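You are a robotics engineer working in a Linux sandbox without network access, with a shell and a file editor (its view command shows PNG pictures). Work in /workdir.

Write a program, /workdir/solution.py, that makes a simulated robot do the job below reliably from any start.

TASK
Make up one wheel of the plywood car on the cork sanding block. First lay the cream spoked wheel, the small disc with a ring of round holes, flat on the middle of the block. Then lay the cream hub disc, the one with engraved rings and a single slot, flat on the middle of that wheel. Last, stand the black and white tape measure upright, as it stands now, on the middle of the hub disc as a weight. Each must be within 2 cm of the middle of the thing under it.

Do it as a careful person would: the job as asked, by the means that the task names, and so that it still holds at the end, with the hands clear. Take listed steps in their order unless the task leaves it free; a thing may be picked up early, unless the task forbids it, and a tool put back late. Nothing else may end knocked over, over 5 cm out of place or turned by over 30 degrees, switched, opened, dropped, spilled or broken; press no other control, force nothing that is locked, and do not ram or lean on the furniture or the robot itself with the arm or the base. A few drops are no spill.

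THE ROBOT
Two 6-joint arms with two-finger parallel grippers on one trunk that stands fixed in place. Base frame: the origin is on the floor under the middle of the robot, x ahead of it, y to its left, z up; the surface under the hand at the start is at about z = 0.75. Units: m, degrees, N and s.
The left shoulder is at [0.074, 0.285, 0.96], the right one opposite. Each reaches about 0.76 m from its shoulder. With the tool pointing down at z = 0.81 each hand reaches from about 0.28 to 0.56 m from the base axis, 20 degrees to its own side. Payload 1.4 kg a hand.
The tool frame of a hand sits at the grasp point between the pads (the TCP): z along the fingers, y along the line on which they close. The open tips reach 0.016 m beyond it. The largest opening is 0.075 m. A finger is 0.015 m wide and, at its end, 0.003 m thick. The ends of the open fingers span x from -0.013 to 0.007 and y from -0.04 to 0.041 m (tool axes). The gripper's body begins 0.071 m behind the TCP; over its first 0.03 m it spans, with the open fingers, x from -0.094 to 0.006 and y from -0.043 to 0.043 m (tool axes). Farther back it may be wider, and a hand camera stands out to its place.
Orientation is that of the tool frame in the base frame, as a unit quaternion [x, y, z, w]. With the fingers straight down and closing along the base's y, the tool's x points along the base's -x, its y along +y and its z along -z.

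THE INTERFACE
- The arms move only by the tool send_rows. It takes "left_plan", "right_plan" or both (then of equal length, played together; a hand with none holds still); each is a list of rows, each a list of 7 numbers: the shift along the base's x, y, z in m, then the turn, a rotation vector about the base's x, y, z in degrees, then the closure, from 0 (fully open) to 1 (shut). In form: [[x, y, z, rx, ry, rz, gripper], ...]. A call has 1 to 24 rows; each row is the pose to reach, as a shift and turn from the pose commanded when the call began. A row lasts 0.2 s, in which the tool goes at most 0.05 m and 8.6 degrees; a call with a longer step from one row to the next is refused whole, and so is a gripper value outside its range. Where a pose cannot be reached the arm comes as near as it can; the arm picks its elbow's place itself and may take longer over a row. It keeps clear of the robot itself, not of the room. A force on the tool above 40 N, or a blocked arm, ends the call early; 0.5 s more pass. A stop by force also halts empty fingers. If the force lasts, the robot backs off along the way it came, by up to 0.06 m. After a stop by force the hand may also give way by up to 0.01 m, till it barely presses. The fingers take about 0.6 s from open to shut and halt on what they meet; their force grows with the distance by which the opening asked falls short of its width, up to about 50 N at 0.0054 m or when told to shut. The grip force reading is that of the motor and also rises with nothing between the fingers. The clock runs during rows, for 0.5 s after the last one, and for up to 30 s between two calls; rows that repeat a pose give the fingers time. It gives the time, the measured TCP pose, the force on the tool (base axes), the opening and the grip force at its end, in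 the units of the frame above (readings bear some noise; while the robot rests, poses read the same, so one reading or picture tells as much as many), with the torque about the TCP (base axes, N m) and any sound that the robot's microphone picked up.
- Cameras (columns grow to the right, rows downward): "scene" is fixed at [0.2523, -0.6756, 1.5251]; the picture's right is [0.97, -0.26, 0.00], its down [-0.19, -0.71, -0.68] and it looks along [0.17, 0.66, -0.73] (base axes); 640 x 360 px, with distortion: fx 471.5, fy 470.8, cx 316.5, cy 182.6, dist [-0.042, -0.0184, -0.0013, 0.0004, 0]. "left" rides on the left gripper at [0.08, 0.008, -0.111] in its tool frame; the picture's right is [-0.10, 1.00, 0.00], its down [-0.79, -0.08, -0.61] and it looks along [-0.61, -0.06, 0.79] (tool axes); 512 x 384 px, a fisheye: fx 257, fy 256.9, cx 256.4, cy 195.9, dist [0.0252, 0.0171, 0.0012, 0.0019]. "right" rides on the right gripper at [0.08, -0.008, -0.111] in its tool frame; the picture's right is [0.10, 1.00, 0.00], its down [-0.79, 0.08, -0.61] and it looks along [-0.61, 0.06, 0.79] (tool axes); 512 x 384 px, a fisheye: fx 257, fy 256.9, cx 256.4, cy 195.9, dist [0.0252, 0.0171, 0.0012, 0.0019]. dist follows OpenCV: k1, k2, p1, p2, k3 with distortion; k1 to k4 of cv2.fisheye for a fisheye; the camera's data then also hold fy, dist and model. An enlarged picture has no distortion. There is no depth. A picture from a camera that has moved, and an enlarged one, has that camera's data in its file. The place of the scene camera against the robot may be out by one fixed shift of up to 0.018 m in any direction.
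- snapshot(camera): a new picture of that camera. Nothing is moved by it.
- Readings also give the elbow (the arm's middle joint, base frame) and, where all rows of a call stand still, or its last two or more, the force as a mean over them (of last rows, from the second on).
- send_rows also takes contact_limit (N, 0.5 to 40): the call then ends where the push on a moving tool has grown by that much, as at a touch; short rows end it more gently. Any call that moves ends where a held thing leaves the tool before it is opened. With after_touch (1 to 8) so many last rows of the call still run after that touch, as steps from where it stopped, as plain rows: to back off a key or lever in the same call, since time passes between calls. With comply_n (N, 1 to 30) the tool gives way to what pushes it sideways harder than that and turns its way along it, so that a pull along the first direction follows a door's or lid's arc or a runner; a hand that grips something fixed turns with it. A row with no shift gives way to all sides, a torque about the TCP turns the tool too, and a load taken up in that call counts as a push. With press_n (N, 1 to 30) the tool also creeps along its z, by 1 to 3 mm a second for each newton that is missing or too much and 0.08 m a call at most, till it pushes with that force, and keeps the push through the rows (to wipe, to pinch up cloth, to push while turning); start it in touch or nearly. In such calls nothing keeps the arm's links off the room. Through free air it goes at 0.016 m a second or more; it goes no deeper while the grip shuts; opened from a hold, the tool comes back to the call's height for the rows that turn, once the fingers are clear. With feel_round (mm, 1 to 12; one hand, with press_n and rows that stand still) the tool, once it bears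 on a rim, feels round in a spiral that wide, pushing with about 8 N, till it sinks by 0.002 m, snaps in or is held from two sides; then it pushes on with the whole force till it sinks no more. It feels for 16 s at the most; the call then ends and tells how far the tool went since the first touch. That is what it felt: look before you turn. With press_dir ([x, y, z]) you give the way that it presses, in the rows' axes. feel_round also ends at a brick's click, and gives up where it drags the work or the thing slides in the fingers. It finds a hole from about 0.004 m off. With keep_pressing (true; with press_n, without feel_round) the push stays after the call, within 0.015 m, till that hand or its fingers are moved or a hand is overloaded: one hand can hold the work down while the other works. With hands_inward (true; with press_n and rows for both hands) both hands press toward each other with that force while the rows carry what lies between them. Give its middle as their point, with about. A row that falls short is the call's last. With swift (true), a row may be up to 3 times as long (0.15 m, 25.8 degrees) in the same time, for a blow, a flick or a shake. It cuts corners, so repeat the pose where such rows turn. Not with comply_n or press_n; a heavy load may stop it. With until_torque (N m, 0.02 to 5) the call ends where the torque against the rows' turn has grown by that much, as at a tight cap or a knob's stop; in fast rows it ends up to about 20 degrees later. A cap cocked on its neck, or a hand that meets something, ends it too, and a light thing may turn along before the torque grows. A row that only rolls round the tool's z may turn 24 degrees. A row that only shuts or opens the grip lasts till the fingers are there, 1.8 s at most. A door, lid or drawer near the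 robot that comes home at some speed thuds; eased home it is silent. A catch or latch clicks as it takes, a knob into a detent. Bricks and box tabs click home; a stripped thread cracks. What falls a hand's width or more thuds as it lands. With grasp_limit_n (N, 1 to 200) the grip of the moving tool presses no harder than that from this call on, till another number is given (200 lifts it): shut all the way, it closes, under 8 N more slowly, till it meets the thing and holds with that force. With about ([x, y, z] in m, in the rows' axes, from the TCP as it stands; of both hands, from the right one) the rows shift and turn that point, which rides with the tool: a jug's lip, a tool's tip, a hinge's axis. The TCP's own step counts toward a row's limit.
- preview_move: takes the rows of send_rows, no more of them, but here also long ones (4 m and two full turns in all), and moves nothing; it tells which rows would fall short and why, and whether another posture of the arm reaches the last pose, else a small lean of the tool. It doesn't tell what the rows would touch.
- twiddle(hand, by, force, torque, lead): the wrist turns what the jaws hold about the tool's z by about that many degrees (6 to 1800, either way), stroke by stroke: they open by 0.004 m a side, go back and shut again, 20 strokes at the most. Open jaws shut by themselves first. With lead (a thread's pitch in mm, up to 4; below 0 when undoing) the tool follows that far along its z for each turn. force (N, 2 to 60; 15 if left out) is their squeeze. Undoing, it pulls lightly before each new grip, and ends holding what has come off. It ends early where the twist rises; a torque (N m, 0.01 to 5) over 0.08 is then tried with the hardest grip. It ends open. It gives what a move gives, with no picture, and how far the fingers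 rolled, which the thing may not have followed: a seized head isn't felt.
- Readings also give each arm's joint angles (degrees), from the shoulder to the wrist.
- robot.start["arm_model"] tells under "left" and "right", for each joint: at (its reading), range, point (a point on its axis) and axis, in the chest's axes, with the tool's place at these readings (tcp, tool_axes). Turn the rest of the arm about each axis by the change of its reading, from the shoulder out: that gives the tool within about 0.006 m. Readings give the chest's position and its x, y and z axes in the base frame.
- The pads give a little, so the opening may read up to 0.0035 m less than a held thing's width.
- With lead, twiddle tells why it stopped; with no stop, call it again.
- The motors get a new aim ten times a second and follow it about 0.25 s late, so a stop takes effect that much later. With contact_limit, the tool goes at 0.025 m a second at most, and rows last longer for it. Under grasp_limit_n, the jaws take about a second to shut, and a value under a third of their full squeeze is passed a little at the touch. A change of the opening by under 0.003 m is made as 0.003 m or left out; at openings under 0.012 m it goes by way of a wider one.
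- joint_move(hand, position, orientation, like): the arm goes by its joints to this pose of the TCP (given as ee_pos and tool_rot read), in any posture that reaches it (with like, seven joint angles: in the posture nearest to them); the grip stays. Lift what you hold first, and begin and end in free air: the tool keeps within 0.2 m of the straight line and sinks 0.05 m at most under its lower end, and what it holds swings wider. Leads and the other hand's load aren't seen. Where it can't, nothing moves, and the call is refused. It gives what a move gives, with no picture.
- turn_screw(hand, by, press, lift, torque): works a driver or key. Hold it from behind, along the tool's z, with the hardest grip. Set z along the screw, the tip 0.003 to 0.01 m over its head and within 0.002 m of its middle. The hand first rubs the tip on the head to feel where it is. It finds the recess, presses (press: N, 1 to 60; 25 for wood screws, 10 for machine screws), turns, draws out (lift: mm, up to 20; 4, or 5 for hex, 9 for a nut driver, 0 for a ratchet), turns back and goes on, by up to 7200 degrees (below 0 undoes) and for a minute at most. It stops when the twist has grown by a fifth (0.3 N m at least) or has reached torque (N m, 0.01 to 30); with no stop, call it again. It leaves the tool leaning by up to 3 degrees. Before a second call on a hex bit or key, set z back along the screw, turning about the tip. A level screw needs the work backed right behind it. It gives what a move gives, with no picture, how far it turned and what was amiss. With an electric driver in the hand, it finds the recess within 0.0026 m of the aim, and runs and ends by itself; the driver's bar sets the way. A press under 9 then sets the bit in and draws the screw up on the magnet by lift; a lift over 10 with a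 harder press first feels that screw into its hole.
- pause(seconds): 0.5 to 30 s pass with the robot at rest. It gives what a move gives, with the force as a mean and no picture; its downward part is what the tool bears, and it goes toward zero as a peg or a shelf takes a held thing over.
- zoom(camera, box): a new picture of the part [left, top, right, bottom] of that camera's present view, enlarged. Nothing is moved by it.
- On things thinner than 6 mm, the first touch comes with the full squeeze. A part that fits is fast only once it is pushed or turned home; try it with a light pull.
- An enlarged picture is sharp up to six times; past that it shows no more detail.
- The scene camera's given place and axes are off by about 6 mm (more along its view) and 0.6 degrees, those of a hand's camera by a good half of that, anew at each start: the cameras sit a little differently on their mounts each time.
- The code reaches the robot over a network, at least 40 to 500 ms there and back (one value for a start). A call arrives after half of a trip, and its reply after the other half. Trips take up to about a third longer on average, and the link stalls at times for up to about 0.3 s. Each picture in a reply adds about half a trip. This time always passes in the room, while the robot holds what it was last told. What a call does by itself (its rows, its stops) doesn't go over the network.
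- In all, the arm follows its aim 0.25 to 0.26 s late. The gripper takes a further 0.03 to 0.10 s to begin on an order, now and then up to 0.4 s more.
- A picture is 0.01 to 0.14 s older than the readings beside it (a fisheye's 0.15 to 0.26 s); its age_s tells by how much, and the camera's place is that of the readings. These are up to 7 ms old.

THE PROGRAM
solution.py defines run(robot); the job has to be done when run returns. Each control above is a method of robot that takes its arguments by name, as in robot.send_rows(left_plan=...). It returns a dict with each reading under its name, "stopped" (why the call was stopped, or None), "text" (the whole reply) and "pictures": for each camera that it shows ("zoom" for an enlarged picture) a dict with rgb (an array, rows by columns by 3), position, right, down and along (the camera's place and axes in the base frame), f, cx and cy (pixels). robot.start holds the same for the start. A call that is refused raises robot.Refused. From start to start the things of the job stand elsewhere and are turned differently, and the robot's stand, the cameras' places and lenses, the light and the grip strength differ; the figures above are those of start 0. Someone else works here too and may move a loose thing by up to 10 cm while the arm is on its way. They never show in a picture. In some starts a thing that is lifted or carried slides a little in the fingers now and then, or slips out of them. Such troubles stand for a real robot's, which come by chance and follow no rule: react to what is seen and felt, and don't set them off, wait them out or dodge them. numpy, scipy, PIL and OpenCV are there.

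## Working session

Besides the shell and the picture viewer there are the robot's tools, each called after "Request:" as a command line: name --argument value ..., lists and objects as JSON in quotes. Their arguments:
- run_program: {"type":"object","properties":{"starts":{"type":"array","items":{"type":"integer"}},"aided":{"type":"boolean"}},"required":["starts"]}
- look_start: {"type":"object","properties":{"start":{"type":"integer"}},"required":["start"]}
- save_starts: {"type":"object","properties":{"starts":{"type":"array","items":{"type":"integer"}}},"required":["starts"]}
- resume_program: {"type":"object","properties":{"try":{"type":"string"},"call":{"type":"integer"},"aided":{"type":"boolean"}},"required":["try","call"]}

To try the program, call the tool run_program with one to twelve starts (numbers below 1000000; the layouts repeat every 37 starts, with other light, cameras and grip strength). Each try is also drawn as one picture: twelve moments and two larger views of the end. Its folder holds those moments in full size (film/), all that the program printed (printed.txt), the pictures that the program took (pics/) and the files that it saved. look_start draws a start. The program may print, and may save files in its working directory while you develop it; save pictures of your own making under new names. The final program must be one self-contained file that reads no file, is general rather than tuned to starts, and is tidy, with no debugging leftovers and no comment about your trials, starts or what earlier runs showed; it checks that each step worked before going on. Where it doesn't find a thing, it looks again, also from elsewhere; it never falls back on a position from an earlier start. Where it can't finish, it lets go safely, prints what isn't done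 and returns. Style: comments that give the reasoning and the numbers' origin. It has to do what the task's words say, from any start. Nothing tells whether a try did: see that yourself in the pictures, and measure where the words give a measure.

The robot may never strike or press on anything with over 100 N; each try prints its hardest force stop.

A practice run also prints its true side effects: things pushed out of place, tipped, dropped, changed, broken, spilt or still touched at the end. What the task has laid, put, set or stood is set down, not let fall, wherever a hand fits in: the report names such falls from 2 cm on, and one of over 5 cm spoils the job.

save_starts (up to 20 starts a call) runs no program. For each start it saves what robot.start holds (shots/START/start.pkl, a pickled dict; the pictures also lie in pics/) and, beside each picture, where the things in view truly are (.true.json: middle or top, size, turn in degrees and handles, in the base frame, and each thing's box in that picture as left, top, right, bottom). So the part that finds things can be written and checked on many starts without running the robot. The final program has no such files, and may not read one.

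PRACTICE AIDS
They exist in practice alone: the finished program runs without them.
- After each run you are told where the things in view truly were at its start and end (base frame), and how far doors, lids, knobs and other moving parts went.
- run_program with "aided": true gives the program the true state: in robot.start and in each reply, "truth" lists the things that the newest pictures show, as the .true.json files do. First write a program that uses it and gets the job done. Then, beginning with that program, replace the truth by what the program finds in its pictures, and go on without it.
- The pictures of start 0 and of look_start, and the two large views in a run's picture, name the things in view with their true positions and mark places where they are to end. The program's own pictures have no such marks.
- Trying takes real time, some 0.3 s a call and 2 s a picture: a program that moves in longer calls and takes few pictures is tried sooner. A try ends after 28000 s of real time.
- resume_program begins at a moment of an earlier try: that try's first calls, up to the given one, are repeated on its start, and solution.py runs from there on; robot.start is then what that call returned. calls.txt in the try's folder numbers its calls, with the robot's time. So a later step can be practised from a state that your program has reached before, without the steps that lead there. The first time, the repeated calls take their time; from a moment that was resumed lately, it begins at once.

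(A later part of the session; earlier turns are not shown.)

View /workdir/tmp/a.png

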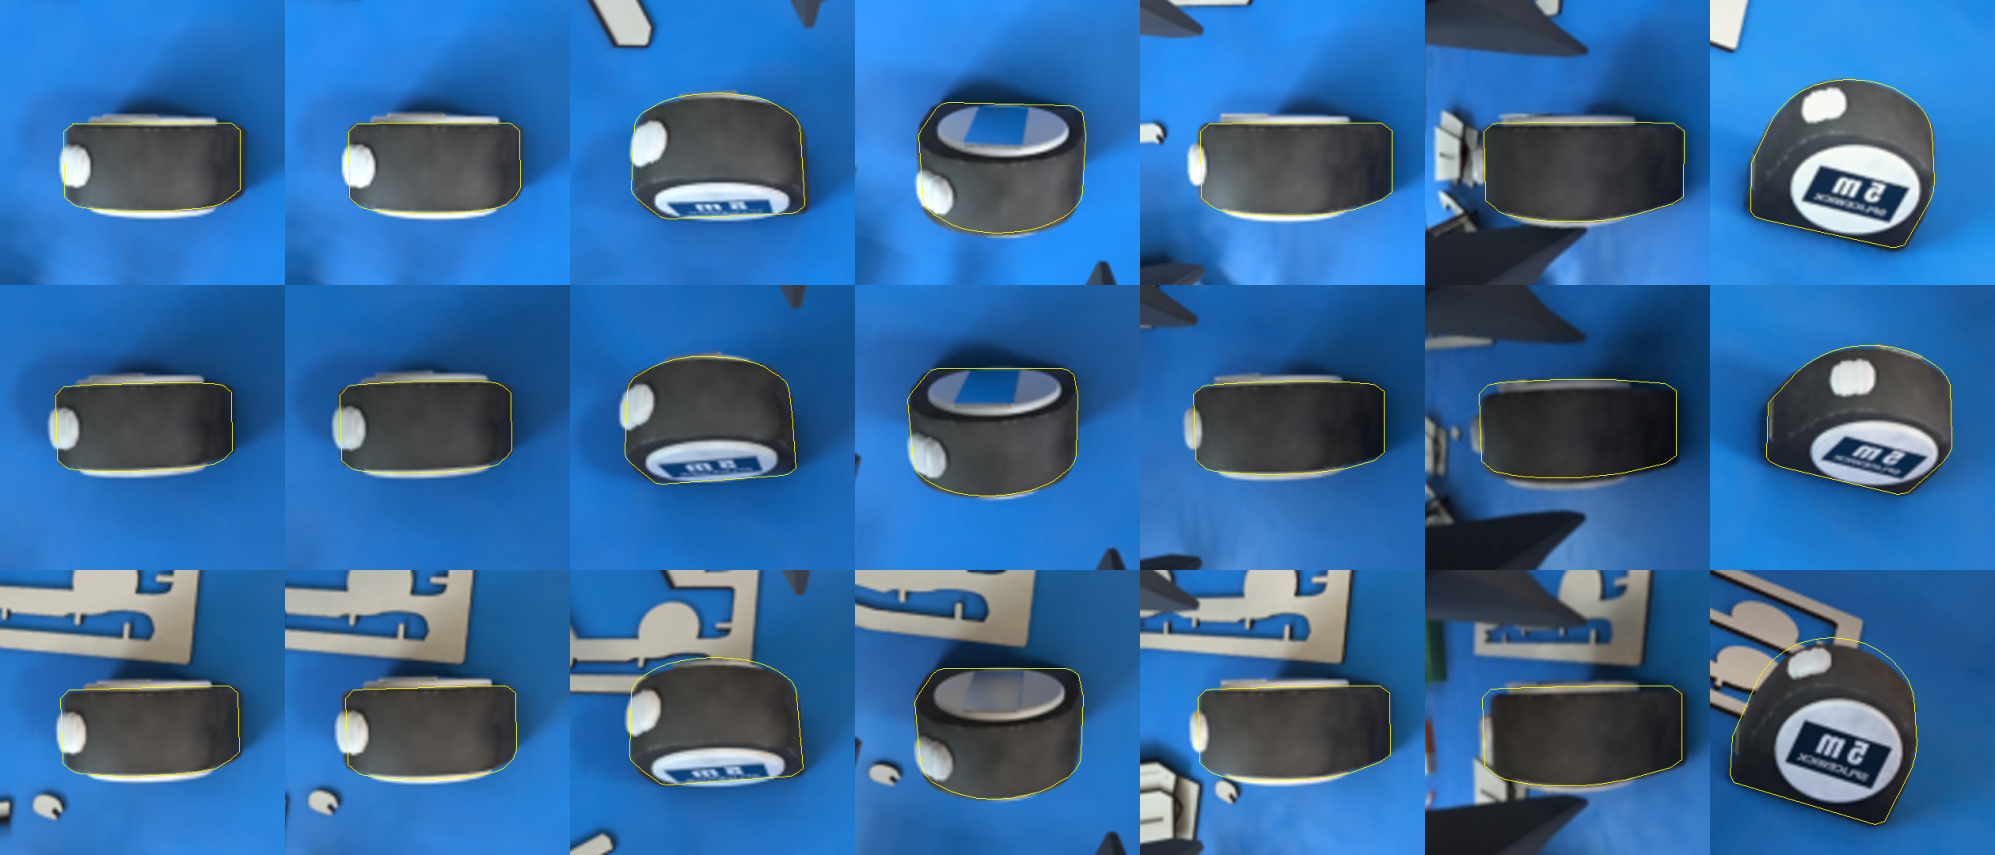

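```bash
cd /workdir && cat dev/build.sh dev/logwrap.py && wc -l src/*.py && cat src/a_head.py src/b_vis.py
```

```text
#!/bin/bash
# dev build by default; "final" strips the DBG lines and leaves the log wrapper out
cd /workdir
P="src/a_head.py src/b_vis.py src/b2_solid.py src/c_arm.py src/d_bench.py src/e_job.py"
cat $P dev/logwrap.py > dev/core.py
if [ "$1" = final ]; then cat $P | grep -v '^ *DBG(' > solution.py; else cp dev/core.py solution.py; fi
python -c "import solution" && wc -l solution.py


# ==== DEV ONLY
import pickle as _pickle, traceback as _tb, contextlib as _cl
_L = None
def DBG(*a):
    print(f"[{len(_L.log) - 1 if _L else ''}]", *a)
class _Log:
    def __init__(s, robot):
        s._r = robot; s.start = robot.start; s.Refused = robot.Refused; s.log = [("start", {}, robot.start)]
    def __getattr__(s, n):
        f = getattr(s._r, n)
        def g(**k):
            r = f(**k); s.log.append((n, k, r)); return r
        return g
_run = run
def run(robot):
    global _L
    np.set_printoptions(precision=1, suppress=True, linewidth=200, legacy="1.25")
    _L = L = _Log(robot)
    with open("out.txt", "w") as o, _cl.redirect_stdout(o):
        try:
            _run(L)
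        except Exception:
            print("CRASH", _tb.format_exc())
        finally:
            _pickle.dump(L.log, open("log.pkl", "wb"))
    print("\n".join(l[:150] for l in open("out.txt").read().splitlines() if not l.startswith("["))[-600:])
  139 src/a_head.py
   75 src/b2_solid.py
  244 src/b_vis.py
  243 src/c_arm.py
  181 src/d_bench.py
  271 src/e_job.py
 1153 total
"""Stack the spoked wheel, the hub disc and the tape measure on the cork sanding block.

The discs are 3 mm thick, so they are pinched by their rims with both fingertips resting on
the mat. That needs the hand level to about a degree, while its readings are 2 to 6 degrees
out. So every close picture of a disc, whose outline gives its place and its plane, goes into
a running calibration of that arm, and every grasp and release is aimed by the hand's own
camera just before it is made. Lengths are in m, angles in degrees unless they are joints'.
"""
import copy
from collections import namedtuple

import cv2
import numpy as np
from scipy import ndimage
from scipy.optimize import least_squares, minimize
from scipy.spatial.transform import Rotation

BLOCK, WHEEL, HUB, TAPE = STACK = ["sanding block", "spoked wheel", "hub disc", "tape measure"]

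# The table's height is the one given for the robot; the things' sizes are measured.
TABLE = 0.75
PLY = 0.003
SIZE = {BLOCK: np.array([0.110, 0.062, 0.030]), WHEEL: np.array([0.03074, 0.03074, PLY]),
        HUB: np.array([0.0303, 0.0303, PLY]), TAPE: np.array([0.070, 0.031, 0.066])}
CLUTTER = TABLE + 0.085  # the half-built car, the tallest thing on the mat, is 78 mm high
SAFE = TABLE + 0.14  # a TCP this high clears the finished stack (102 mm) with its fingertips

# The gripper in its tool frame, from its data sheet: a fingertip ends in a flat edge along x.
OPENING = 0.075
TIP_Z = 0.016
TIP_X = 0.006  # the corner of that edge which faces the hand's camera
PAD_CORNER = np.array([0.006, 0.0, 0.0133])  # the corner that shows in pictures lies a bit higher
# A finger's cross-sections as measured in pictures: z, its least x, its thickness.
FINGER = [(0.016, -0.006, 0.003), (-0.007, -0.031, 0.009), (-0.031, -0.057, 0.02),
          (-0.04, -0.094, 0.024), (-0.066, -0.094, 0.027)]
UP = np.array([0.0, 0.0, 1.0])

Pose = namedtuple("Pose", "point yaw lean")  # TCP; lean tips the fingers about the closing line
Thing = namedtuple("Thing", "name point rot")  # its middle and its axes


class Trouble(Exception):
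    """A step did not come off; its text says what was seen or felt."""


def unit(v):
    return v / np.linalg.norm(v, axis=-1, keepdims=True)


def turned(matrices, vectors):
    return np.einsum("...ij,...j->...i", matrices, vectors)


def ramp(values, zero, one):
    return np.clip((values - zero) / (one - zero), 0, 1)


def grid(*axes):
    return np.stack(np.meshgrid(*axes, indexing="ij"), -1).reshape(-1, len(axes))


def circle(normal, count):
    """Unit vectors round a normal."""
    a = unit(np.cross(normal, [0.0, 1.0, 0.0]))
    angles = np.linspace(0, 2 * np.pi, count, endpoint=False)[:, None]
    return np.cos(angles) * a + np.sin(angles) * np.cross(normal, a)


def tool_axes(yaw, lean):
    """The tool's axes with the closing line level; at 0, 0 the fingers point straight down."""
    angles = np.stack(np.broadcast_arrays(yaw, 180.0 - np.asarray(lean)), -1)
    return Rotation.from_euler("ZY", angles, degrees=True).as_matrix()


def heading(yaw):
    return np.array([np.cos(np.radians(yaw)), np.sin(np.radians(yaw)), 0.0])


def bearing(vector):
    return np.degrees(np.arctan2(vector[1], vector[0]))


def tilt(normal):
    return np.degrees(np.arctan2(np.hypot(normal[0], normal[1]), abs(normal[2])))


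def apart(a, b):
    """Distance as seen from above."""
    return float(np.hypot(a[0] - b[0], a[1] - b[1]))


def at_height(point, z):
    return np.array([point[0], point[1], z])


def shifted(pose, shift):
    return pose._replace(point=pose.point + shift)


def between(start, end, shares):
    return [Pose(*(a + (b - a) * share for a, b in zip(start, end))) for share in shares]


def corners(thing):
    """Corners of a thing's convex shape: a box, a disc, or the tape measure's arch."""
    if thing.name == BLOCK:
        points = grid([-1, 1], [-1, 1], [-1, 1])
    elif thing.name == TAPE:
        arch = np.radians(np.arange(0, 181, 15))
        side = [*zip(0.98 * np.cos(arch), np.sin(arch)), (-1, -0.9), (-0.9, -1), (0.9, -1), (1, -0.9)]
        points = np.array([[x, y, z] for x, z in side for y in (-1, 1)])
    else:
        points = np.vstack([circle(UP, 16) - UP, circle(UP, 16) + UP])
    return thing.point + (points * SIZE[thing.name] / 2) @ thing.rot.T


def top(thing):
    return at_height(thing.point, thing.point[2] + SIZE[thing.name][2] / 2)


def gripper_parts(gap, margin):
    """Corners of convex pieces of the gripper, in the tool frame."""
    parts = [grid([TIP_X + margin, -0.094], np.linspace(-0.065, 0.065, 5), [-0.056 + margin, -0.1])]
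    for side in (-1, 1):
        cuts = [grid([TIP_X + margin, x - margin], side * (gap / 2 + np.array([-margin, thick + margin])), [z])
                for z, x, thick in FINGER]
        parts += [np.vstack(pair) for pair in zip(cuts, cuts[1:])]
    return parts


def gripper_points(gap):
    """Points all over the fingers, the body's underside and the camera, in the tool frame."""
    depths, backs, thicks = np.array(FINGER)[::-1].T
    points = [grid(np.linspace(TIP_X, -0.094, 7), np.linspace(-0.065, 0.065, 7), [-0.056]),
              grid([0.03, 0.065, 0.095], [-0.02, 0.02], [-0.097])]
    for z in np.linspace(TIP_Z, -0.04, 9):
        faces = gap / 2 + np.array([0, np.interp(z, depths, thicks)])
        points.append(grid(np.linspace(TIP_X, np.interp(z, depths, backs), 6), np.r_[faces, -faces], [z]))
    return np.vstack(points)


# ---------------------------------------------------------------------------- pictures


def camera_axes(picture):
    axes = np.array([picture["right"], picture["down"], picture["along"]], float).T
    return Rotation.from_matrix(axes).as_matrix()


class View:
    """A picture with its camera. A hand's view follows that arm's calibration as it improves."""

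    def __init__(self, picture, arm=None):
        self.picture, self.arm = picture, arm
        self.rgb = np.asarray(picture["rgb"], np.float32)[..., :3]
        self.focal = np.array([picture["f"], picture.get("fy", picture["f"])], float)
        self.centre = np.array([picture["cx"], picture["cy"]], float)
        if arm:
            self.q, self.width, self.mount = arm.q.copy(), arm.width, arm.mounted(picture)

    def camera(self):
        if not self.arm:
            return np.array(self.picture["position"], float), camera_axes(self.picture)
        place, rot = self.arm.cameras(self.q[None], self.mount[0][None], self.mount[1][None])
        return place[0], rot[0]

    def lens(self, points):
        """Pixels of points in the camera's frame, by OpenCV's lens models."""
        x, y, z = np.moveaxis(points, -1, 0)
        model, k = self.picture.get("model"), self.picture.get("dist")
        if model == "fisheye":
            r = np.hypot(x, y) + 1e-12
            angle = np.minimum(np.arctan2(r, z), 1.5)
            scale = angle * np.polyval([k[3], k[2], k[1], k[0], 1], angle ** 2) / r
            x, y = x * scale, y * scale
        else:
            x, y = x / np.maximum(z, 1e-6), y / np.maximum(z, 1e-6)
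            if k is not None:
                r2 = np.minimum(x * x + y * y, 1.5)  # the polynomial folds back beyond the picture
                scale = np.polyval([k[4], k[1], k[0], 1], r2)
                x, y = (x * scale + 2 * k[2] * x * y + k[3] * (r2 + 2 * x * x),
                        y * scale + 2 * k[3] * x * y + k[2] * (r2 + 2 * y * y))
        return np.stack([x, y], -1) * self.focal + self.centre

    def pixels(self, points):
        place, rot = self.camera()
        return self.lens((points - place) @ rot)

    def box(self, points):
        """A square of the picture round these points; under a sixth of it shows no more."""
        pixels, size = self.pixels(points), np.array(self.rgb.shape[1::-1])
        low, high = pixels.min(0), pixels.max(0)
        half = np.ceil(np.clip((high - low).max() / 2, size.max() / 12, size.min() / 2))
        middle = np.clip((low + high) / 2, half, size - half).round()
        return [int(edge) for edge in np.r_[middle - half, middle + half]]

    def open_part(self):
        """1 where the picture shows the room, 0 at its border and on the hand's own gripper."""
        mask = np.zeros(self.rgb.shape[:2], np.float32)
        mask[2:-2, 2:-2] = 1
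        if self.picture.get("model") == "fisheye":
            rows, columns = np.indices(mask.shape)
            mask[np.hypot(columns - self.centre[0], rows - self.centre[1]) > 1.08 * self.focal[0]] = 0
        if self.arm:
            place, rot = self.mount
            for part in gripper_parts(self.width, margin=0.003):
                pixels = self.lens((part - place - self.arm.errors[12:]) @ rot)
                cv2.fillConvexPoly(mask, cv2.convexHull(pixels.astype(np.int32)), 0)
        return mask


def sample(image, pixels):
    return ndimage.map_coordinates(image, [pixels[..., 1], pixels[..., 0]], order=1, mode="nearest")


def blueness(rgb):
    """About 0.3 to 0.9 on the mat, 0 on what is cream, white or black, -0.3 on cork."""
    return (rgb[..., 2] - rgb[..., 0]) / (rgb[..., 2] + rgb[..., 0] + 20)


def creaminess(rgb):
    """Brightness less colour, so that a disc in shadow still stands out from the lit mat."""
    return np.maximum(rgb.min(-1) - 0.4 * np.abs(rgb[..., 2] - rgb[..., 0]), 0)


class Plan:
    """A picture redrawn on a square in the room, a millimetre to the pixel. The square is
    level, with its columns along x, or else faces the camera."""

    STEP = 0.001

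    def __init__(self, view, centre, half, level=True):
        self.eye, rot = view.camera()
        self.normal = UP if level else unit(self.eye - centre)
        self.axes = np.eye(3)[:2] if level else circle(self.normal, 4)[:2]
        self.corner = centre - half * self.axes.sum(0)
        steps = np.arange(0, 2 * half, self.STEP)
        points = self.corner + steps[:, None] * self.axes[0] + steps[:, None, None] * self.axes[1]
        pixels = view.lens((points - self.eye) @ rot).astype(np.float32)
        shrink = self.STEP * view.focal[0] / np.linalg.norm(centre - self.eye)
        rgb = cv2.GaussianBlur(view.rgb, (0, 0), max(0.3, 0.4 * shrink))
        self.rgb = cv2.remap(rgb, pixels, None, cv2.INTER_LINEAR, borderMode=cv2.BORDER_REPLICATE)
        self.known = cv2.remap(view.open_part(), pixels, None, cv2.INTER_NEAREST)

    def pixels(self, points):
        """Where the camera's rays through these points meet the square."""
        rays = points - self.eye
        hits = self.eye + rays * ((self.corner - self.eye) @ self.normal / (rays @ self.normal))[:, None]
        return (hits - self.corner) @ self.axes.T / self.STEP

    def peaks(self, score, least, reach, count):
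        """The best local maxima of a score within reach of the middle, with their pixels."""
        rows, columns = np.nonzero((score > least) & (score == cv2.dilate(score, np.ones((21, 21)))))
        near = np.hypot(rows - len(score) / 2, columns - len(score) / 2) < reach / self.STEP
        best = sorted(zip(rows[near], columns[near]), key=lambda at: -score[at])[:count]
        return [(self.corner + np.array(at[::-1]) @ self.axes * self.STEP, at) for at in best]


# -- the discs


class Disc(namedtuple("Disc", "name view middle facing")):
    """A disc in a picture: the middle and the normal of its top face in the camera's frame."""

    def thing(self):
        place, rot = self.view.camera()
        normal = rot @ self.facing
        axes = np.vstack([circle(normal, 4)[:2], normal]).T
        return Thing(self.name, place + rot @ self.middle - PLY / 2 * normal, axes)


def round_spots(view, centre, reach, count=5):
    """Bright round spots of about a disc's size at the centre's height, with their radii."""
    plan = Plan(view, centre, reach + 0.02)
    cream = cv2.GaussianBlur(creaminess(plan.rgb), (0, 0), 1.0)
    slopes = np.array(np.gradient(cream))
    slopes *= plan.known / (np.hypot(*slopes) + 3)  # only a slope's direction counts, above noise
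    offsets = np.mgrid[-20:21, -20:21].astype(np.float32)
    distance = np.hypot(*offsets) + 1e-6
    radii = np.arange(13, 18.1, 0.7)  # in mm; an uncalibrated view's scale is up to 15 % out
    votes = []
    for radius in radii:
        ring = np.exp(-((distance - radius) / 0.9) ** 2)
        kernels = -offsets / distance * ring / ring.sum()
        votes.append(sum(cv2.filter2D(slope, -1, kernel) for slope, kernel in zip(slopes, kernels)))
    votes = np.array(votes)
    return [(point, radii[votes[:, at[0], at[1]].argmax()] * plan.STEP)
            for point, at in plan.peaks(votes.max(0), 0.35, reach, count)]


def fit_rim(view, cream, middle, normal, radius):
    """Middle and normal (camera frame) of a disc's top face from its outline, and the share
    of the rim that bears them out."""
    first, tilts = normal, circle(normal, 4)[:2]
    for reach in (0.14, 0.1, 0.06, 0.05):  # of the radius; the wheel's holes end at 0.83
        scale = view.focal[0] / np.linalg.norm(middle)  # pixels a metre at the disc
        spokes = circle(normal, 180)
        radii = radius + np.linspace(-1, 1, 61) * max(reach * radius, 3 / scale)
        profiles = sample(cream, view.lens(middle + radii[:, None] * spokes[:, None]))
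        fall = np.maximum(-np.gradient(profiles, axis=1), 0)
        # The rim is the first strong fall from the inside; beyond it may lie another disc.
        strong = fall > 0.4 * fall.max(1, keepdims=True)
        runs = np.cumsum(strong & ~np.c_[np.zeros(len(strong), bool), strong[:, :-1]], axis=1)
        fall = fall * (strong & (runs == 1))
        found = fall.sum(1) > 0.12 * np.median(profiles.max(1))
        if found.sum() < len(spokes) / 3:
            return middle, normal, 0.0
        rays = middle + ((fall @ radii)[found] / fall.sum(1)[found])[:, None] * spokes[found]

        def misfit(x):
            n = unit(first + x[3:] @ tilts)
            hits = rays * ((x[:3] @ n) / (rays @ n))[:, None]
            return np.r_[(np.linalg.norm(hits - x[:3], axis=1) - radius) * scale, x[3:] * 3]

        fit = least_squares(misfit, np.r_[middle, tilts @ normal], loss="cauchy",
                            f_scale=max(0.3, 0.1 * reach * radius * scale),
                            x_scale=[1, 1, 1, 10, 10])
        middle, normal = fit.x[:3], unit(first + fit.x[3:] @ tilts)
    return middle, normal, np.sum(np.abs(fit.fun[:-2]) < max(0.5, 1.2e-4 * scale)) / len(spokes)


def read_disc(view, point, seeming_radius):
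    """The disc at a round spot of an enlarged picture, or None where it is something else."""
    place, rot = view.camera()
    cream = cv2.GaussianBlur(creaminess(view.rgb), (0, 0), 0.8)
    radius = SIZE[WHEEL][0] / 2
    middle = (point - place) @ rot * radius / seeming_radius
    middle, facing, support = fit_rim(view, cream, middle, UP @ rot, radius)
    if support < 0.55:
        return None
    spokes = circle(facing, 72)
    face, ring, core = (sample(cream, view.lens(middle + share * radius * spokes))
                        for share in (0.9, 0.65, 0.05))
    # The wheel's six holes lie at 0.65 of its radius, where the hub is whole; both are open
    # in the middle. The face by the rim gives the brightness to compare with.
    ring = ring / (face + 5)
    holes = 2 * np.abs(np.fft.rfft(ring)[6]) / len(ring)
    if np.median(face) < 40 or core.mean() > 0.8 * np.median(face):
        return None
    if holes > 0.25:
        name = WHEEL
    elif holes < 0.12 and ring.mean() > 0.75:
        name = HUB
    else:
        return None
    return Disc(name, view, middle * SIZE[name][0] / SIZE[WHEEL][0], facing)


# -- the fingertips


def tip_rays(view):
    """The camera's place, its rays to the near corners of the two pads and those corners
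    (tool frame), or None unless both stand against the mat."""
    red, _, blue = np.moveaxis(cv2.GaussianBlur(view.rgb, (0, 0), 0.8), -1, 0)
    place, rot = view.mount
    pads = PAD_CORNER + np.outer([-0.5, 0.5], [0, view.width, 0])
    rays = []
    for corner in pads:
        # Up and inward in the picture, the pad's corner is the finger's farthest point.
        guess, onward = view.lens((corner + [[0, 0, 0], [0.001, -0.001 * np.sign(corner[1]), 0]] - place) @ rot)
        way = unit(onward - guess)
        reach = 0.012 * view.focal[0] / np.linalg.norm(corner - place)  # 4 times the mount's error
        offsets = np.arange(-reach, reach, 0.25)
        pixels = guess + offsets[:, None, None] * way + offsets[:, None] * [-way[1], way[0]]
        blues = sample(blue - red, pixels)
        labels, _ = ndimage.label(blues < (np.percentile(blues, 3) + np.median(blues)) / 2)
        sizes = np.bincount(labels.ravel())
        sizes[0] = 0
        along, across = np.nonzero(labels == sizes.argmax())
        if np.median(blues) < 60 or not 0.01 < len(along) / labels.size < 0.45:
            return None
        # Cream or cork behind the finger would pass for part of it; the finger is dark.
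        if np.mean(sample(red, pixels[along, across]) > 0.6 * np.median(sample(blue, pixels))) > 0.02:
            return None
        end = along >= along.max() - 2
        pixel = pixels[along[end], across[end]].mean(0)
        if np.linalg.norm(pixel - guess) > 0.8 * reach:
            return None
        rays.append(unit(rot @ np.r_[(pixel - view.centre) / view.focal, 1]))
    return place, np.array(rays), pads
```

```bash
cd /workdir && cat src/b2_solid.py src/c_arm.py
```

```text
# -- the block and the tape measure


def likeness(rgb, name):
    """1 for the thing's colour, -1 for the mat and the other thing, 0 for what tells nothing."""
    blue = blueness(rgb)
    mat = ramp(blue, 0.2, 0.36)
    if name == BLOCK:
        return ramp(blue, -0.06, -0.16) - mat
    cork = ramp(blue, -0.13, -0.2)  # warm light tints the black case nearly that much
    light = np.median(rgb[..., 2][mat > 0.5]) if mat.max() > 0.5 else 255
    green = ramp(rgb[..., 1] / (rgb[..., ::2].max(-1) + 10), 1.0, 1.15)  # a tray of its size is green
    dark = ramp(rgb[..., 0] / light, 0.64, 0.5) * (1 - mat) * (1 - cork) * (1 - green)
    # The case's label is blue and its clip mirrors the mat: small blue patches tell nothing.
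    patches, _ = ndimage.label(mat > 0)
    return dark - mat * (np.bincount(patches.ravel())[patches] > 1200) - cork


class Silhouette:
    """Fits the outline of the block or the tape measure, both convex, to a picture."""

    def __init__(self, view, name, centre, reach, level=True):
        self.name, self.reach = name, reach
        self.shape = corners(Thing(name, np.zeros(3), np.eye(3)))
        self.plan = Plan(view, centre, reach + 0.08, level)
        self.like = likeness(self.plan.rgb, name) * self.plan.known
        self.sums = np.cumsum(self.like, axis=1, dtype=float) - self.like / 2

    def hull(self, point, rot):
        pixels = np.clip(self.plan.pixels(point + self.shape @ rot.T), 0, len(self.like) - 1)
        return pixels[cv2.convexHull(pixels.astype(np.float32), returnPoints=False)[:, 0]]

    def cover(self, point, rot):
        """The sum of the likeness inside the outline, taken along it (Green's theorem)."""
        hull = self.hull(point, rot)
        edges = np.roll(hull, -1, axis=0) - hull
        along = hull[:, None] + edges[:, None] * np.linspace(0.02, 0.98, 25)[:, None]
        return sample(self.sums, along).mean(1) @ edges[:, 1]

    def fit(self, point, rot, shifts, turns, doubt=0.01):
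        """The best pose, moving along and about the given axes; `doubt` ties it to the guess."""
        shifts, turns = np.array(shifts) * 0.001, np.array(turns) * np.radians(1.5)

        def pose(x):
            return (point + x[:len(shifts)] @ shifts,
                    Rotation.from_rotvec(x[len(shifts):] @ turns).as_matrix() @ rot)

        size = len(shifts) + len(turns)
        simplex = np.vstack([np.zeros(size), 4 * np.eye(size)])
        best = minimize(lambda x: doubt * x @ x - self.cover(*pose(x)), simplex[0], method="Nelder-Mead",
                        options=dict(initial_simplex=simplex, xatol=0.1, fatol=0.5))
        return Thing(self.name, *pose(best.x))

    def share(self, thing):
        """The thing's colour inside the outline less that in a band round it. The band rules
        out larger things of that colour, such as the display base or the robot."""
        outside = np.ones(self.like.shape, np.uint8)
        cv2.fillConvexPoly(outside, np.int32(self.hull(thing.point, thing.rot)), 0)
        distance = cv2.distanceTransform(outside, cv2.DIST_L2, 3)
        inside, band, known = outside == 0, (distance > 3) & (distance < 9), self.plan.known > 0
        if inside.sum() < 1000 or known[inside].mean() < 0.6 or known[band].mean() < 0.5:
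            return -1.0
        return self.like[inside & known].mean() - 2 * np.maximum(self.like[band & known], 0).mean()

    def search(self, stance):
        """Fits to the likeliest blobs, each with its share; `stance` is how the thing rests."""
        colour = np.maximum(self.like, 0)
        blobs = cv2.GaussianBlur(colour, (0, 0), 14) - cv2.blur(colour, (131, 131))
        turns = Rotation.from_rotvec(np.outer([0, 45, 90, 135], UP), degrees=True).as_matrix() @ stance
        fits = [max((self.fit(point, rot, np.eye(3)[:2], [UP]) for rot in turns),
                    key=lambda fit: self.cover(fit.point, fit.rot))
                for point, _ in self.plan.peaks(blobs, 0.15, self.reach, 10)]
        return [(self.share(fit), fit) for fit in fits]


# ---------------------------------------------------------------------------- an arm

Sighting = namedtuple("Sighting", "q place rot middle normal height blur spot")


class Arm:
    """One arm: its kinematics, its calibration, and moves to true poses."""

    JOINTS = [0, 1, 3, 4, 5, 6]  # the third of the seven readings is a dummy
    # How far each joint at least trails its command through friction (three quarters of
    # the usual lag, so that adding it never overshoots).
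    LAG = np.radians([0.14, 0.6, 0.3, 0.22, 0.1, 0.15])
    STIFFNESS = np.array([80, 80, 80, 30, 10, 10])  # N m a radian, from the sag under a load
    # Expected size of the errors: joint zeros (mostly at the wrist), a shift of the whole
    # arm, and the turn and shift of the camera on its mount.
    SPREAD = np.r_[np.radians([0.7, 0.7, 0.7, 4, 4, 4]), [0.007] * 3,
                   np.radians([0.4] * 3), [0.003] * 3]

    def __init__(self, robot, side):
        self.robot, self.side = robot, side
        start = robot.start
        model, chest = start["arm_model"][side], np.array(start["chest position"])
        self.q_model = np.radians(model["at"])[self.JOINTS]
        self.pivots = np.array(model["point"])[self.JOINTS] + chest
        self.axes = unit(np.array(model["axis"])[self.JOINTS])
        self.tcp = np.array(model["tcp"]) + chest
        self.tool = Rotation.from_matrix(np.array(model["tool_axes"]).T).as_matrix()
        # Keep 3 degrees off the joints' ends, and the elbow bent: a straight arm is unsteady.
        self.limits = np.radians(np.array(model["range"])[self.JOINTS] + [3, -3])
        self.limits[2, 0] = np.radians(28)
        self.neutral = self.q_model * [0, 1, 1, 1, 1, 0]
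        self.errors = np.zeros(len(self.SPREAD))
        self.sightings, self.tip_rays, self.last_disc = [], None, None
        self.gap, self.held = OPENING, None  # the held thing is kept in the tool frame
        self.note(start)
        self.q_aim = self.q.copy()
        self.first_view = View(start["pictures"][side], self)

    # -- kinematics

    def chain(self, q):
        """TCP, tool axes, Jacobian and joint places for rows of joint angles."""
        rot, shift = np.tile(np.eye(3), (len(q), 1, 1)), np.zeros((len(q), 3))
        axes, pivots = [], []
        for axis, pivot, angle in zip(self.axes, self.pivots, (q - self.q_model).T):
            axes.append(rot @ axis)
            pivots.append(rot @ pivot + shift)
            rot = rot @ Rotation.from_rotvec(np.outer(angle, axis)).as_matrix()
            shift = pivots[-1] - rot @ pivot
        point = rot @ self.tcp + shift
        axes, pivots = np.stack(axes, 1), np.stack(pivots, 1)
        jacobian = np.concatenate([np.cross(axes, point[:, None] - pivots), axes], 2)
        return point, rot @ self.tool, jacobian.transpose(0, 2, 1), pivots

    def true_chain(self, q, errors=None):
        """The same with the calibration; it leaves the TCP's start place nearly as read."""
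        errors = self.errors if errors is None else errors
        point, rot, jacobian, pivots = self.chain(np.vstack([q, self.q_model]) + errors[:6])
        shift = errors[6:9] + self.tcp - point[-1]
        return point[:-1] + shift, rot[:-1], jacobian[:-1], pivots[:-1] + shift

    def solve(self, points, rots, chain, seed=None):
        """Joint angles for rows of poses, and which are reached. Place goes before turn."""
        q = np.tile(self.neutral if seed is None else seed, (len(points), 1))
        low, high = self.limits.T if seed is None else (seed - 0.1, seed + 0.1)
        weights = np.array([1, 1, 1, 0.05, 0.05, 0.05])
        for _ in range(40):
            point, rot, jacobian, _ = chain(q)
            turn = Rotation.from_matrix(rots @ rot.transpose(0, 2, 1)).as_rotvec()
            miss, jacobian = np.c_[points - point, turn] * weights, jacobian * weights[:, None]
            if np.abs(miss).max() < 1e-6:
                break
            push = np.einsum("nij,ni->nj", jacobian, miss)
            free = ~(((q <= low) & (push < 0)) | ((q >= high) & (push > 0)))
            jacobian = jacobian * free[:, None]
            normal = jacobian.transpose(0, 2, 1) @ jacobian + 2e-5 * np.eye(6)
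            step = np.linalg.solve(normal, (push * free)[..., None])[..., 0]
            step /= np.maximum(1, np.abs(step).max(1, keepdims=True) / 0.3)
            q = np.clip(q + step, low, high)
        return q, np.abs(miss).max(1) < 1e-4

    def joints_for(self, poses):
        points, yaws, leans = (np.array(column, float) for column in zip(*poses))
        return self.solve(points, tool_axes(yaws, leans), self.true_chain)

    def frame(self):
        """The true TCP and tool axes."""
        point, rot, _, _ = self.true_chain(self.q[None])
        return point[0], rot[0]

    def pose(self):
        point, rot = self.frame()
        yaw = np.degrees(np.arctan2(-rot[0, 1], rot[1, 1]))
        return Pose(point, yaw, np.degrees(np.arctan2(rot[:, 2] @ heading(yaw), -rot[2, 2])))

    def note(self, reply):
        """Take in the readings; the pose is read more finely than the joint angles are."""
        self.reply = reply
        rot = Rotation.from_quat(reply[self.side + "_tool_rot"]).as_matrix()
        seed = np.radians(reply[self.side + "_joint angles"])[self.JOINTS]
        point = np.array(reply[self.side + "_ee_pos"])
        self.q = self.solve(point[None], rot[None], self.chain, seed)[0][0]
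        self.width = reply[self.side + "_gripper_width"]

    # -- calibration

    def mounted(self, picture):
        """The picture's camera in the tool frame, as read."""
        point, rot, _, _ = self.chain(self.q[None])
        return rot[0].T @ (picture["position"] - point[0]), rot[0].T @ camera_axes(picture)

    def cameras(self, q, places, rots, errors=None):
        """True places and axes of the camera for rows of joint angles and read mounts."""
        errors = self.errors if errors is None else errors
        point, rot, _, _ = self.true_chain(q, errors)
        mount = Rotation.from_rotvec(errors[9:12]).as_matrix()
        return point + turned(rot, places + errors[12:15]), rot @ mount @ rots

    def outlook(self):
        """The camera as it stands now, for aiming an enlarged picture."""
        view = copy.copy(self.first_view)
        view.q = self.q
        return view

    def learn(self, disc, height):
        """Calibrate on a disc whose top lies level at that height."""
        distance = np.linalg.norm(disc.middle)
        slant = np.linalg.norm(np.cross(disc.middle / distance, disc.facing))
        # An outline gives the tilt to about 0.12 degrees at 0.16 m and a slant of 30 degrees.
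        blur = np.radians(0.12) * max(1, distance / 0.16 * 0.5 / max(slant, 0.05))
        self.sightings.append(Sighting(disc.view.q, *disc.view.mount, disc.middle, disc.facing,
                                       height, blur, len(self.sightings)))
        self.calibrate()
        last, self.last_disc = self.last_disc, disc
        if last and last.name == disc.name and apart(last.thing().point, disc.thing().point) < 0.008:
            self.sightings[-1] = self.sightings[-1]._replace(spot=self.sightings[-2].spot)
            self.calibrate()  # it has not been moved, so the two sightings must agree

    def calibrate(self):
        """Fit the errors so that the discs seen lie level, each at its height and in one
        place, and so that the fingertips are where the camera sees them."""
        spots = sorted({s.spot for s in self.sightings})
        if spots:
            q, places, rots, middles, normals, heights, blur, spot = (
                np.array(column) for column in zip(*self.sightings))
            member = np.equal.outer(spot, spots).astype(float)

        def misfit(scaled):
            errors, parts = scaled * self.SPREAD, [scaled]
            if self.tip_rays is not None:
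                place, rays, pads = self.tip_rays
                rays = Rotation.from_rotvec(errors[9:12]).apply(rays)
                parts.append(np.cross(pads - place - errors[12:15], rays).ravel() / 1e-4)
            if spots:
                place, rot = self.cameras(q, places, rots, errors)
                seen = place + turned(rot, middles)
                means = member.T @ seen / member.sum(0)[:, None]
                # The joints' play leaves some 0.6 mm that no calibration takes up.
                parts += [(seen - member @ means)[:, :2].ravel() / 6e-4,
                          (seen[:, 2] - heights) / 6e-4,
                          (turned(rot, normals)[:, :2] / blur[:, None]).ravel()]
            return np.concatenate(parts)

        fit = least_squares(misfit, self.errors / self.SPREAD, loss="soft_l1", f_scale=3)
        self.errors = fit.x * self.SPREAD

    # -- moves

    def play(self, aims, rest=1):
        """Send the arm through rows of joint angles, as shifts and turns of the tool."""
        path = [self.q_aim]
        for aim in aims:
            point, rot, _, _ = self.chain(np.array([path[-1], aim]))
            turn = np.degrees(Rotation.from_matrix(rot[1] @ rot[0].T).magnitude())
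            # A row may go 0.05 m and 8.6 degrees; leave room for the curve between two aims.
            count = int(max(np.linalg.norm(point[1] - point[0]) / 0.042, turn / 7)) + 1
            path += list(np.linspace(path[-1], aim, count + 1)[1:])
        path += [path[-1]] * rest
        for first in range(0, len(path) - 1, 20):  # 20 rows keep a call's turn under 180 degrees
            part = np.array(path[first:first + 21])
            point, rot, _, _ = self.chain(part)
            turns = Rotation.from_matrix(rot[1:] @ rot[0].T).as_rotvec(degrees=True)
            rows = np.c_[point[1:] - point[0], turns, np.full(len(turns), 1 - self.gap / OPENING)]
            self.note(self.robot.send_rows(**{self.side + "_plan": rows.tolist()}))
            if self.reply["stopped"]:
                self.q_aim = self.q.copy()  # after a stop the command lies about at the tool
                raise Trouble(f"the {self.side} arm {self.reply['stopped']}")
            self.q_aim = part[-1]

    def glide(self, *poses, speed=0.15):
        """Go along straight lines through the poses, leading each joint by its lag."""
        steps, last = [], self.pose()
        for pose in poses:
            turn = np.hypot(pose.yaw - last.yaw, pose.lean - last.lean)
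            count = int(max(np.linalg.norm(pose.point - last.point) / (0.2 * speed), turn / 6)) + 1
            steps += between(last, pose, np.linspace(0, 1, count + 1)[1:])
            last = pose
        q = self.joints_for(steps)[0]
        change = np.diff(np.vstack([self.q, q]), axis=0)
        lead = self.LAG * np.clip(change / np.radians(0.1), -1, 1)
        self.play(q + lead + self.sag(q))
        return q[-1]

    def travel(self, pose):
        """Go to a high pose, rising clear of everything first."""
        here = self.pose()
        rise = [shifted(here, (SAFE - here.point[2]) * UP)] if here.point[2] < SAFE - 0.015 else []
        self.glide(*rise, pose)

    def sag(self, q):
        """How far the joints give under the tape measure, which weighs about 2 N."""
        weight = 2.0 if self.held and self.held.name == TAPE else 0.0
        return self.chain(q)[2][:, 2] * weight / self.STIFFNESS

    def settle(self, pose, within=0.001, speed=0.15):
        """Go there, then work off what friction has left, joint by joint."""
        goal = self.glide(pose, speed=speed)
        point, rot, _, _ = self.true_chain(goal[None])
        sag = self.sag(goal[None])[0]
        for _ in range(6):
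            now, axes = self.frame()
            turn = np.degrees(Rotation.from_matrix(axes @ rot[0].T).magnitude())
            if np.linalg.norm(now - point[0]) < within and turn < 500 * within:  # 0.5 degrees a mm
                break
            miss = goal - self.q
            way = np.sign(miss)
            pushed = goal + sag + way * np.maximum(way * (self.q_aim - sag - self.q), self.LAG)
            self.play([np.where(np.abs(miss) > np.radians(0.04), pushed, self.q_aim)])

    def sink(self, depth):
        """Put the command lower by that much; on a surface each mm presses with about 0.5 N."""
        point, rot, _, _ = self.true_chain(self.q_aim[None])
        depths = np.linspace(0, depth, int(abs(depth) / 0.004) + 2)[1:]
        points = point - np.outer(depths, UP)
        self.play(self.solve(points, np.repeat(rot, len(points), 0), self.true_chain, self.q_aim)[0])

    def jaws(self, gap):
        self.gap, self.last_disc = gap, None
        self.play([self.q_aim], rest=2)
```

```bash
cd /workdir && cat src/d_bench.py
```

```text
# ---------------------------------------------------------------------------- the bench

MIDDLE, EVERYWHERE = np.array([0.42, 0.0, TABLE]), 0.46  # all that the two arms can reach
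NEARBY = 0.14  # someone may move a thing by 0.1 m, and an uncalibrated look is 0.04 m out


class Bench:
    """What is known of the things, and the looks that keep it up to date."""

    def __init__(self, robot):
        self.robot = robot
        self.arms = [Arm(robot, "right"), Arm(robot, "left")]
        self.things = {}  # where each was last seen
        self.stacked = 0  # how many have been seen in their place on the block
        self.clear_views = {arm: [] for arm in self.arms}

    def support(self, name, point):
        """The height of what a thing at that place rests on."""
        block = self.things.get(BLOCK)
        if name == BLOCK or not block:
            return TABLE
        if np.any(np.abs((point - block.point) @ block.rot)[:2] > SIZE[BLOCK][:2] / 2):
            return TABLE
        under = min(self.stacked, STACK.index(name) - 1) if apart(point, block.point) < 0.02 else 0
        return top(block)[2] + under * PLY

    # -- reading pictures

    def snapshot(self, arm=None):
        camera = arm.side if arm else "scene"
        return View(self.robot.snapshot(camera=camera)["pictures"][camera], arm)

    def zoom(self, view, points):
        reply = self.robot.zoom(camera=view.arm.side if view.arm else "scene", box=view.box(points))
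        return View(reply["pictures"]["zoom"], view.arm)

    def close_up(self, view, name, point, reach):
        """The named disc in an enlarged picture of that place, or None."""
        close = self.zoom(view, point + (reach + 0.018) * circle(UP, 8))
        discs = (read_disc(close, *spot) for spot in round_spots(close, point, reach, 3))
        return next((disc for disc in discs if disc and disc.name == name), None)

    def gauge(self, disc):
        """Note a disc that lies on something; if it lies as expected, calibrate the arm on it."""
        arm, seen = disc.view.arm, disc.thing()
        if arm:
            # What is unexpected narrows from the arm's raw error down to less than a ply.
            count, height = len(arm.sightings), self.support(disc.name, seen.point) + PLY
            if (abs(top(seen)[2] - height) < max(0.002, 0.03 / (1 + 2 * count))
                    and tilt(seen.rot[:, 2]) < max(2, 12 / (1 + count))):
                arm.learn(disc, height)
            DBG("disc", arm.side, disc.name, "raw", top(seen) * 1000, round(tilt(seen.rot[:, 2]), 2), "cal", top(disc.thing()) * 1000, round(tilt(disc.thing().rot[:, 2]), 2), len(arm.sightings) > count)
        self.things[disc.name] = disc.thing()
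        return self.things[disc.name]

    def spot(self, view, name, centre, reach):
        """Note and return the named thing if a fresh picture shows it within reach of there."""
        if name in (WHEEL, HUB):
            centre = at_height(centre, max(centre[2], TABLE + PLY))
            for point, _ in round_spots(view, centre, reach):
                disc = self.close_up(view, name, point, 0.012)
                if disc:
                    return self.gauge(disc)
            return None
        floors = {TABLE, self.support(name, self.things[BLOCK].point)} if BLOCK in self.things else {TABLE}
        fits = [(share, fit) for floor in floors
                for share, fit in Silhouette(view, name, at_height(centre, floor + SIZE[name][2] / 2),
                                             reach).search(np.eye(3))
                if share > 0.3 and abs(self.support(name, fit.point) - floor) < 0.01]
        if not fits:
            return None
        share, self.things[name] = max(fits, key=lambda pair: pair[0])
        DBG("solid", view.arm.side if view.arm else "scene", name, self.things[name].point * 1000, round(bearing(self.things[name].rot[:, 0])), round(share, 2))
        return self.things[name]

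    def inspect(self, arm, name):
        """Look for a thing near its last place from where the hand is; note what else shows."""
        view = self.snapshot(arm)
        if arm.tip_rays is None and arm.gap == OPENING:
            point, rot = arm.frame()
            arm.tip_rays = tip_rays(self.zoom(view, point + grid([TIP_X], [-0.05, 0.05], [TIP_Z]) @ rot.T))
            arm.calibrate()
            DBG("tips", arm.side, arm.tip_rays is not None, arm.errors[12:] * 1000)
        # The block comes first, as it tells what a disc rests on, and again once that disc
        # has improved the calibration.
        order = [BLOCK, name, BLOCK, TAPE] if name in (WHEEL, HUB) else [BLOCK, TAPE]
        seen = {each: self.spot(view, each, self.things[each].point, NEARBY) for each in order
                if each in self.things and not (arm.held and arm.held.name == each)}
        self.note_clear(view, [thing for thing in seen.values() if thing])
        return seen[name]

    # -- room to move in

    def note_clear(self, view, things):
        """Keep each pixel's distance from the clutter: all but the mat and the given things."""
        clear = np.uint8(blueness(cv2.GaussianBlur(view.rgb, (0, 0), 0.7)) > 0.28)
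        for thing in things:
            outline = cv2.convexHull(np.int32(view.pixels(corners(thing)).round()))
            cv2.fillConvexPoly(clear, outline, 1)
            cv2.polylines(clear, [outline], True, 1, 5)
        known = view.open_part() > 0
        distance = cv2.distanceTransform(clear | ~known, cv2.DIST_L2, 3)
        self.clear_views[view.arm].append((view, np.where(known, distance, -1)))

    def clearance(self, arm, points):
        """How far points surely are from the clutter, or -1 where no picture shows them.
        A point is free if any picture shows the mat behind it."""
        best = np.full(points.shape[:-1], -1.0)
        for view, distance in self.clear_views[arm][-8:]:
            place, rot = view.camera()
            local = (points - place) @ rot
            pixels = np.clip(view.lens(local).round(), 0, np.array(distance.shape[::-1]) - 1).astype(int)
            free = distance[pixels[..., 1], pixels[..., 0]]
            best = np.maximum(best, np.where(free < 0, -1, free * np.linalg.norm(local, axis=-1) / view.focal[0]))
        return best

    def crowding(self, arm, poses, shape, moved):
        """For each pose, how near the points of a shape (tool frame) come to anything but the
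        moved thing: 0 is clear, 10 and more is likely to touch."""
        places, yaws, leans = (np.array(column, float) for column in zip(*poses))
        points = places[:, None] + turned(tool_axes(yaws, leans)[:, None], shape)
        heights, cost = points[..., 2], np.zeros(len(poses))
        for name in {BLOCK, TAPE} & set(self.things) - {moved}:
            thing = self.things[name]
            beyond = np.abs((points - thing.point) @ thing.rot) - SIZE[name] / 2
            distance = np.linalg.norm(np.maximum(beyond, 0), axis=-1).min(1)
            over = heights.min(1) > corners(thing)[:, 2].max() - 0.002  # working on top of it
            cost += 30 * ramp(distance, 0.015, 0) ** 2 * ~(over & (name == BLOCK))
        if self.clear_views[arm]:
            clearance = self.clearance(arm, points)
            near = np.where(clearance < 0, 0.1, ramp(clearance, 0.007, 0) ** 2)
            # Near the mat a point that is not seen free is in the clutter; higher up it may
            # only lie in front of flat parts, so there it takes many points to count.
            cost += 12 * (near * (heights < TABLE + 0.006)).max(1) + 0.4 * (near * (heights < CLUTTER)).sum(1)
        return cost

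    # -- going to look

    def park(self, arm):
        """Out to its own side, where the other arm and its camera do not reach."""
        side = np.sign(arm.pivots[0, 1])
        pose = Pose(np.array([0.27, 0.42 * side, TABLE + 0.2]), 20 * side, 0)
        if apart(arm.pose().point, pose.point) > 0.05:
            arm.travel(pose)

    def lookout(self, arm, point, turn=0, least_lean=0):
        """A high pose whose fingers point just short of a place, leaning no more than needed."""
        yaw = bearing(point - arm.pivots[0]) + turn
        poses = [Pose(at_height(point, SAFE) - (0.015 + (SAFE - TABLE) * np.tan(np.radians(lean))) * heading(yaw),
                      yaw, lean) for lean in range(least_lean, 41, 5)]
        reached = arm.joints_for(poses)[1]
        return poses[reached.argmax() if reached.any() else -1]

    def look(self, arm, name):
        """Go and look at a thing. A disc is seen from three sides until the arm is calibrated."""
        for turn, lean in [(0, 0), (40, 10), (-40, 20)]:
            arm.travel(self.lookout(arm, self.things[name].point, turn, lean))
            thing = self.inspect(arm, name)
            if thing and (name in (BLOCK, TAPE) or len(arm.sightings) >= 3):
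                break
        if not thing:
            del self.things[name]
            raise Trouble(f"the {name} is no longer where it was")
        return thing

    def search(self, name):
        """Find a thing anywhere: by the scene camera, else by each hand from high above."""
        if self.spot(self.snapshot(), name, MIDDLE, EVERYWHERE):
            return
        for arm in self.arms:
            self.park(arm)
        for x, out, lean in [(0.36, 0.12, 0), (0.42, 0.25, 15), (0.42, 0.0, 15), (0.27, 0.2, 0)]:
            for arm in self.arms:
                arm.travel(Pose(np.array([x, out * np.sign(arm.pivots[0, 1]), TABLE + 0.22]), 0, lean))
                if self.spot(self.snapshot(arm), name, MIDDLE, EVERYWHERE):
                    return
                self.park(arm)
        if not self.spot(self.snapshot(), name, MIDDLE, EVERYWHERE):
            raise Trouble(f"no camera shows the {name}")
```

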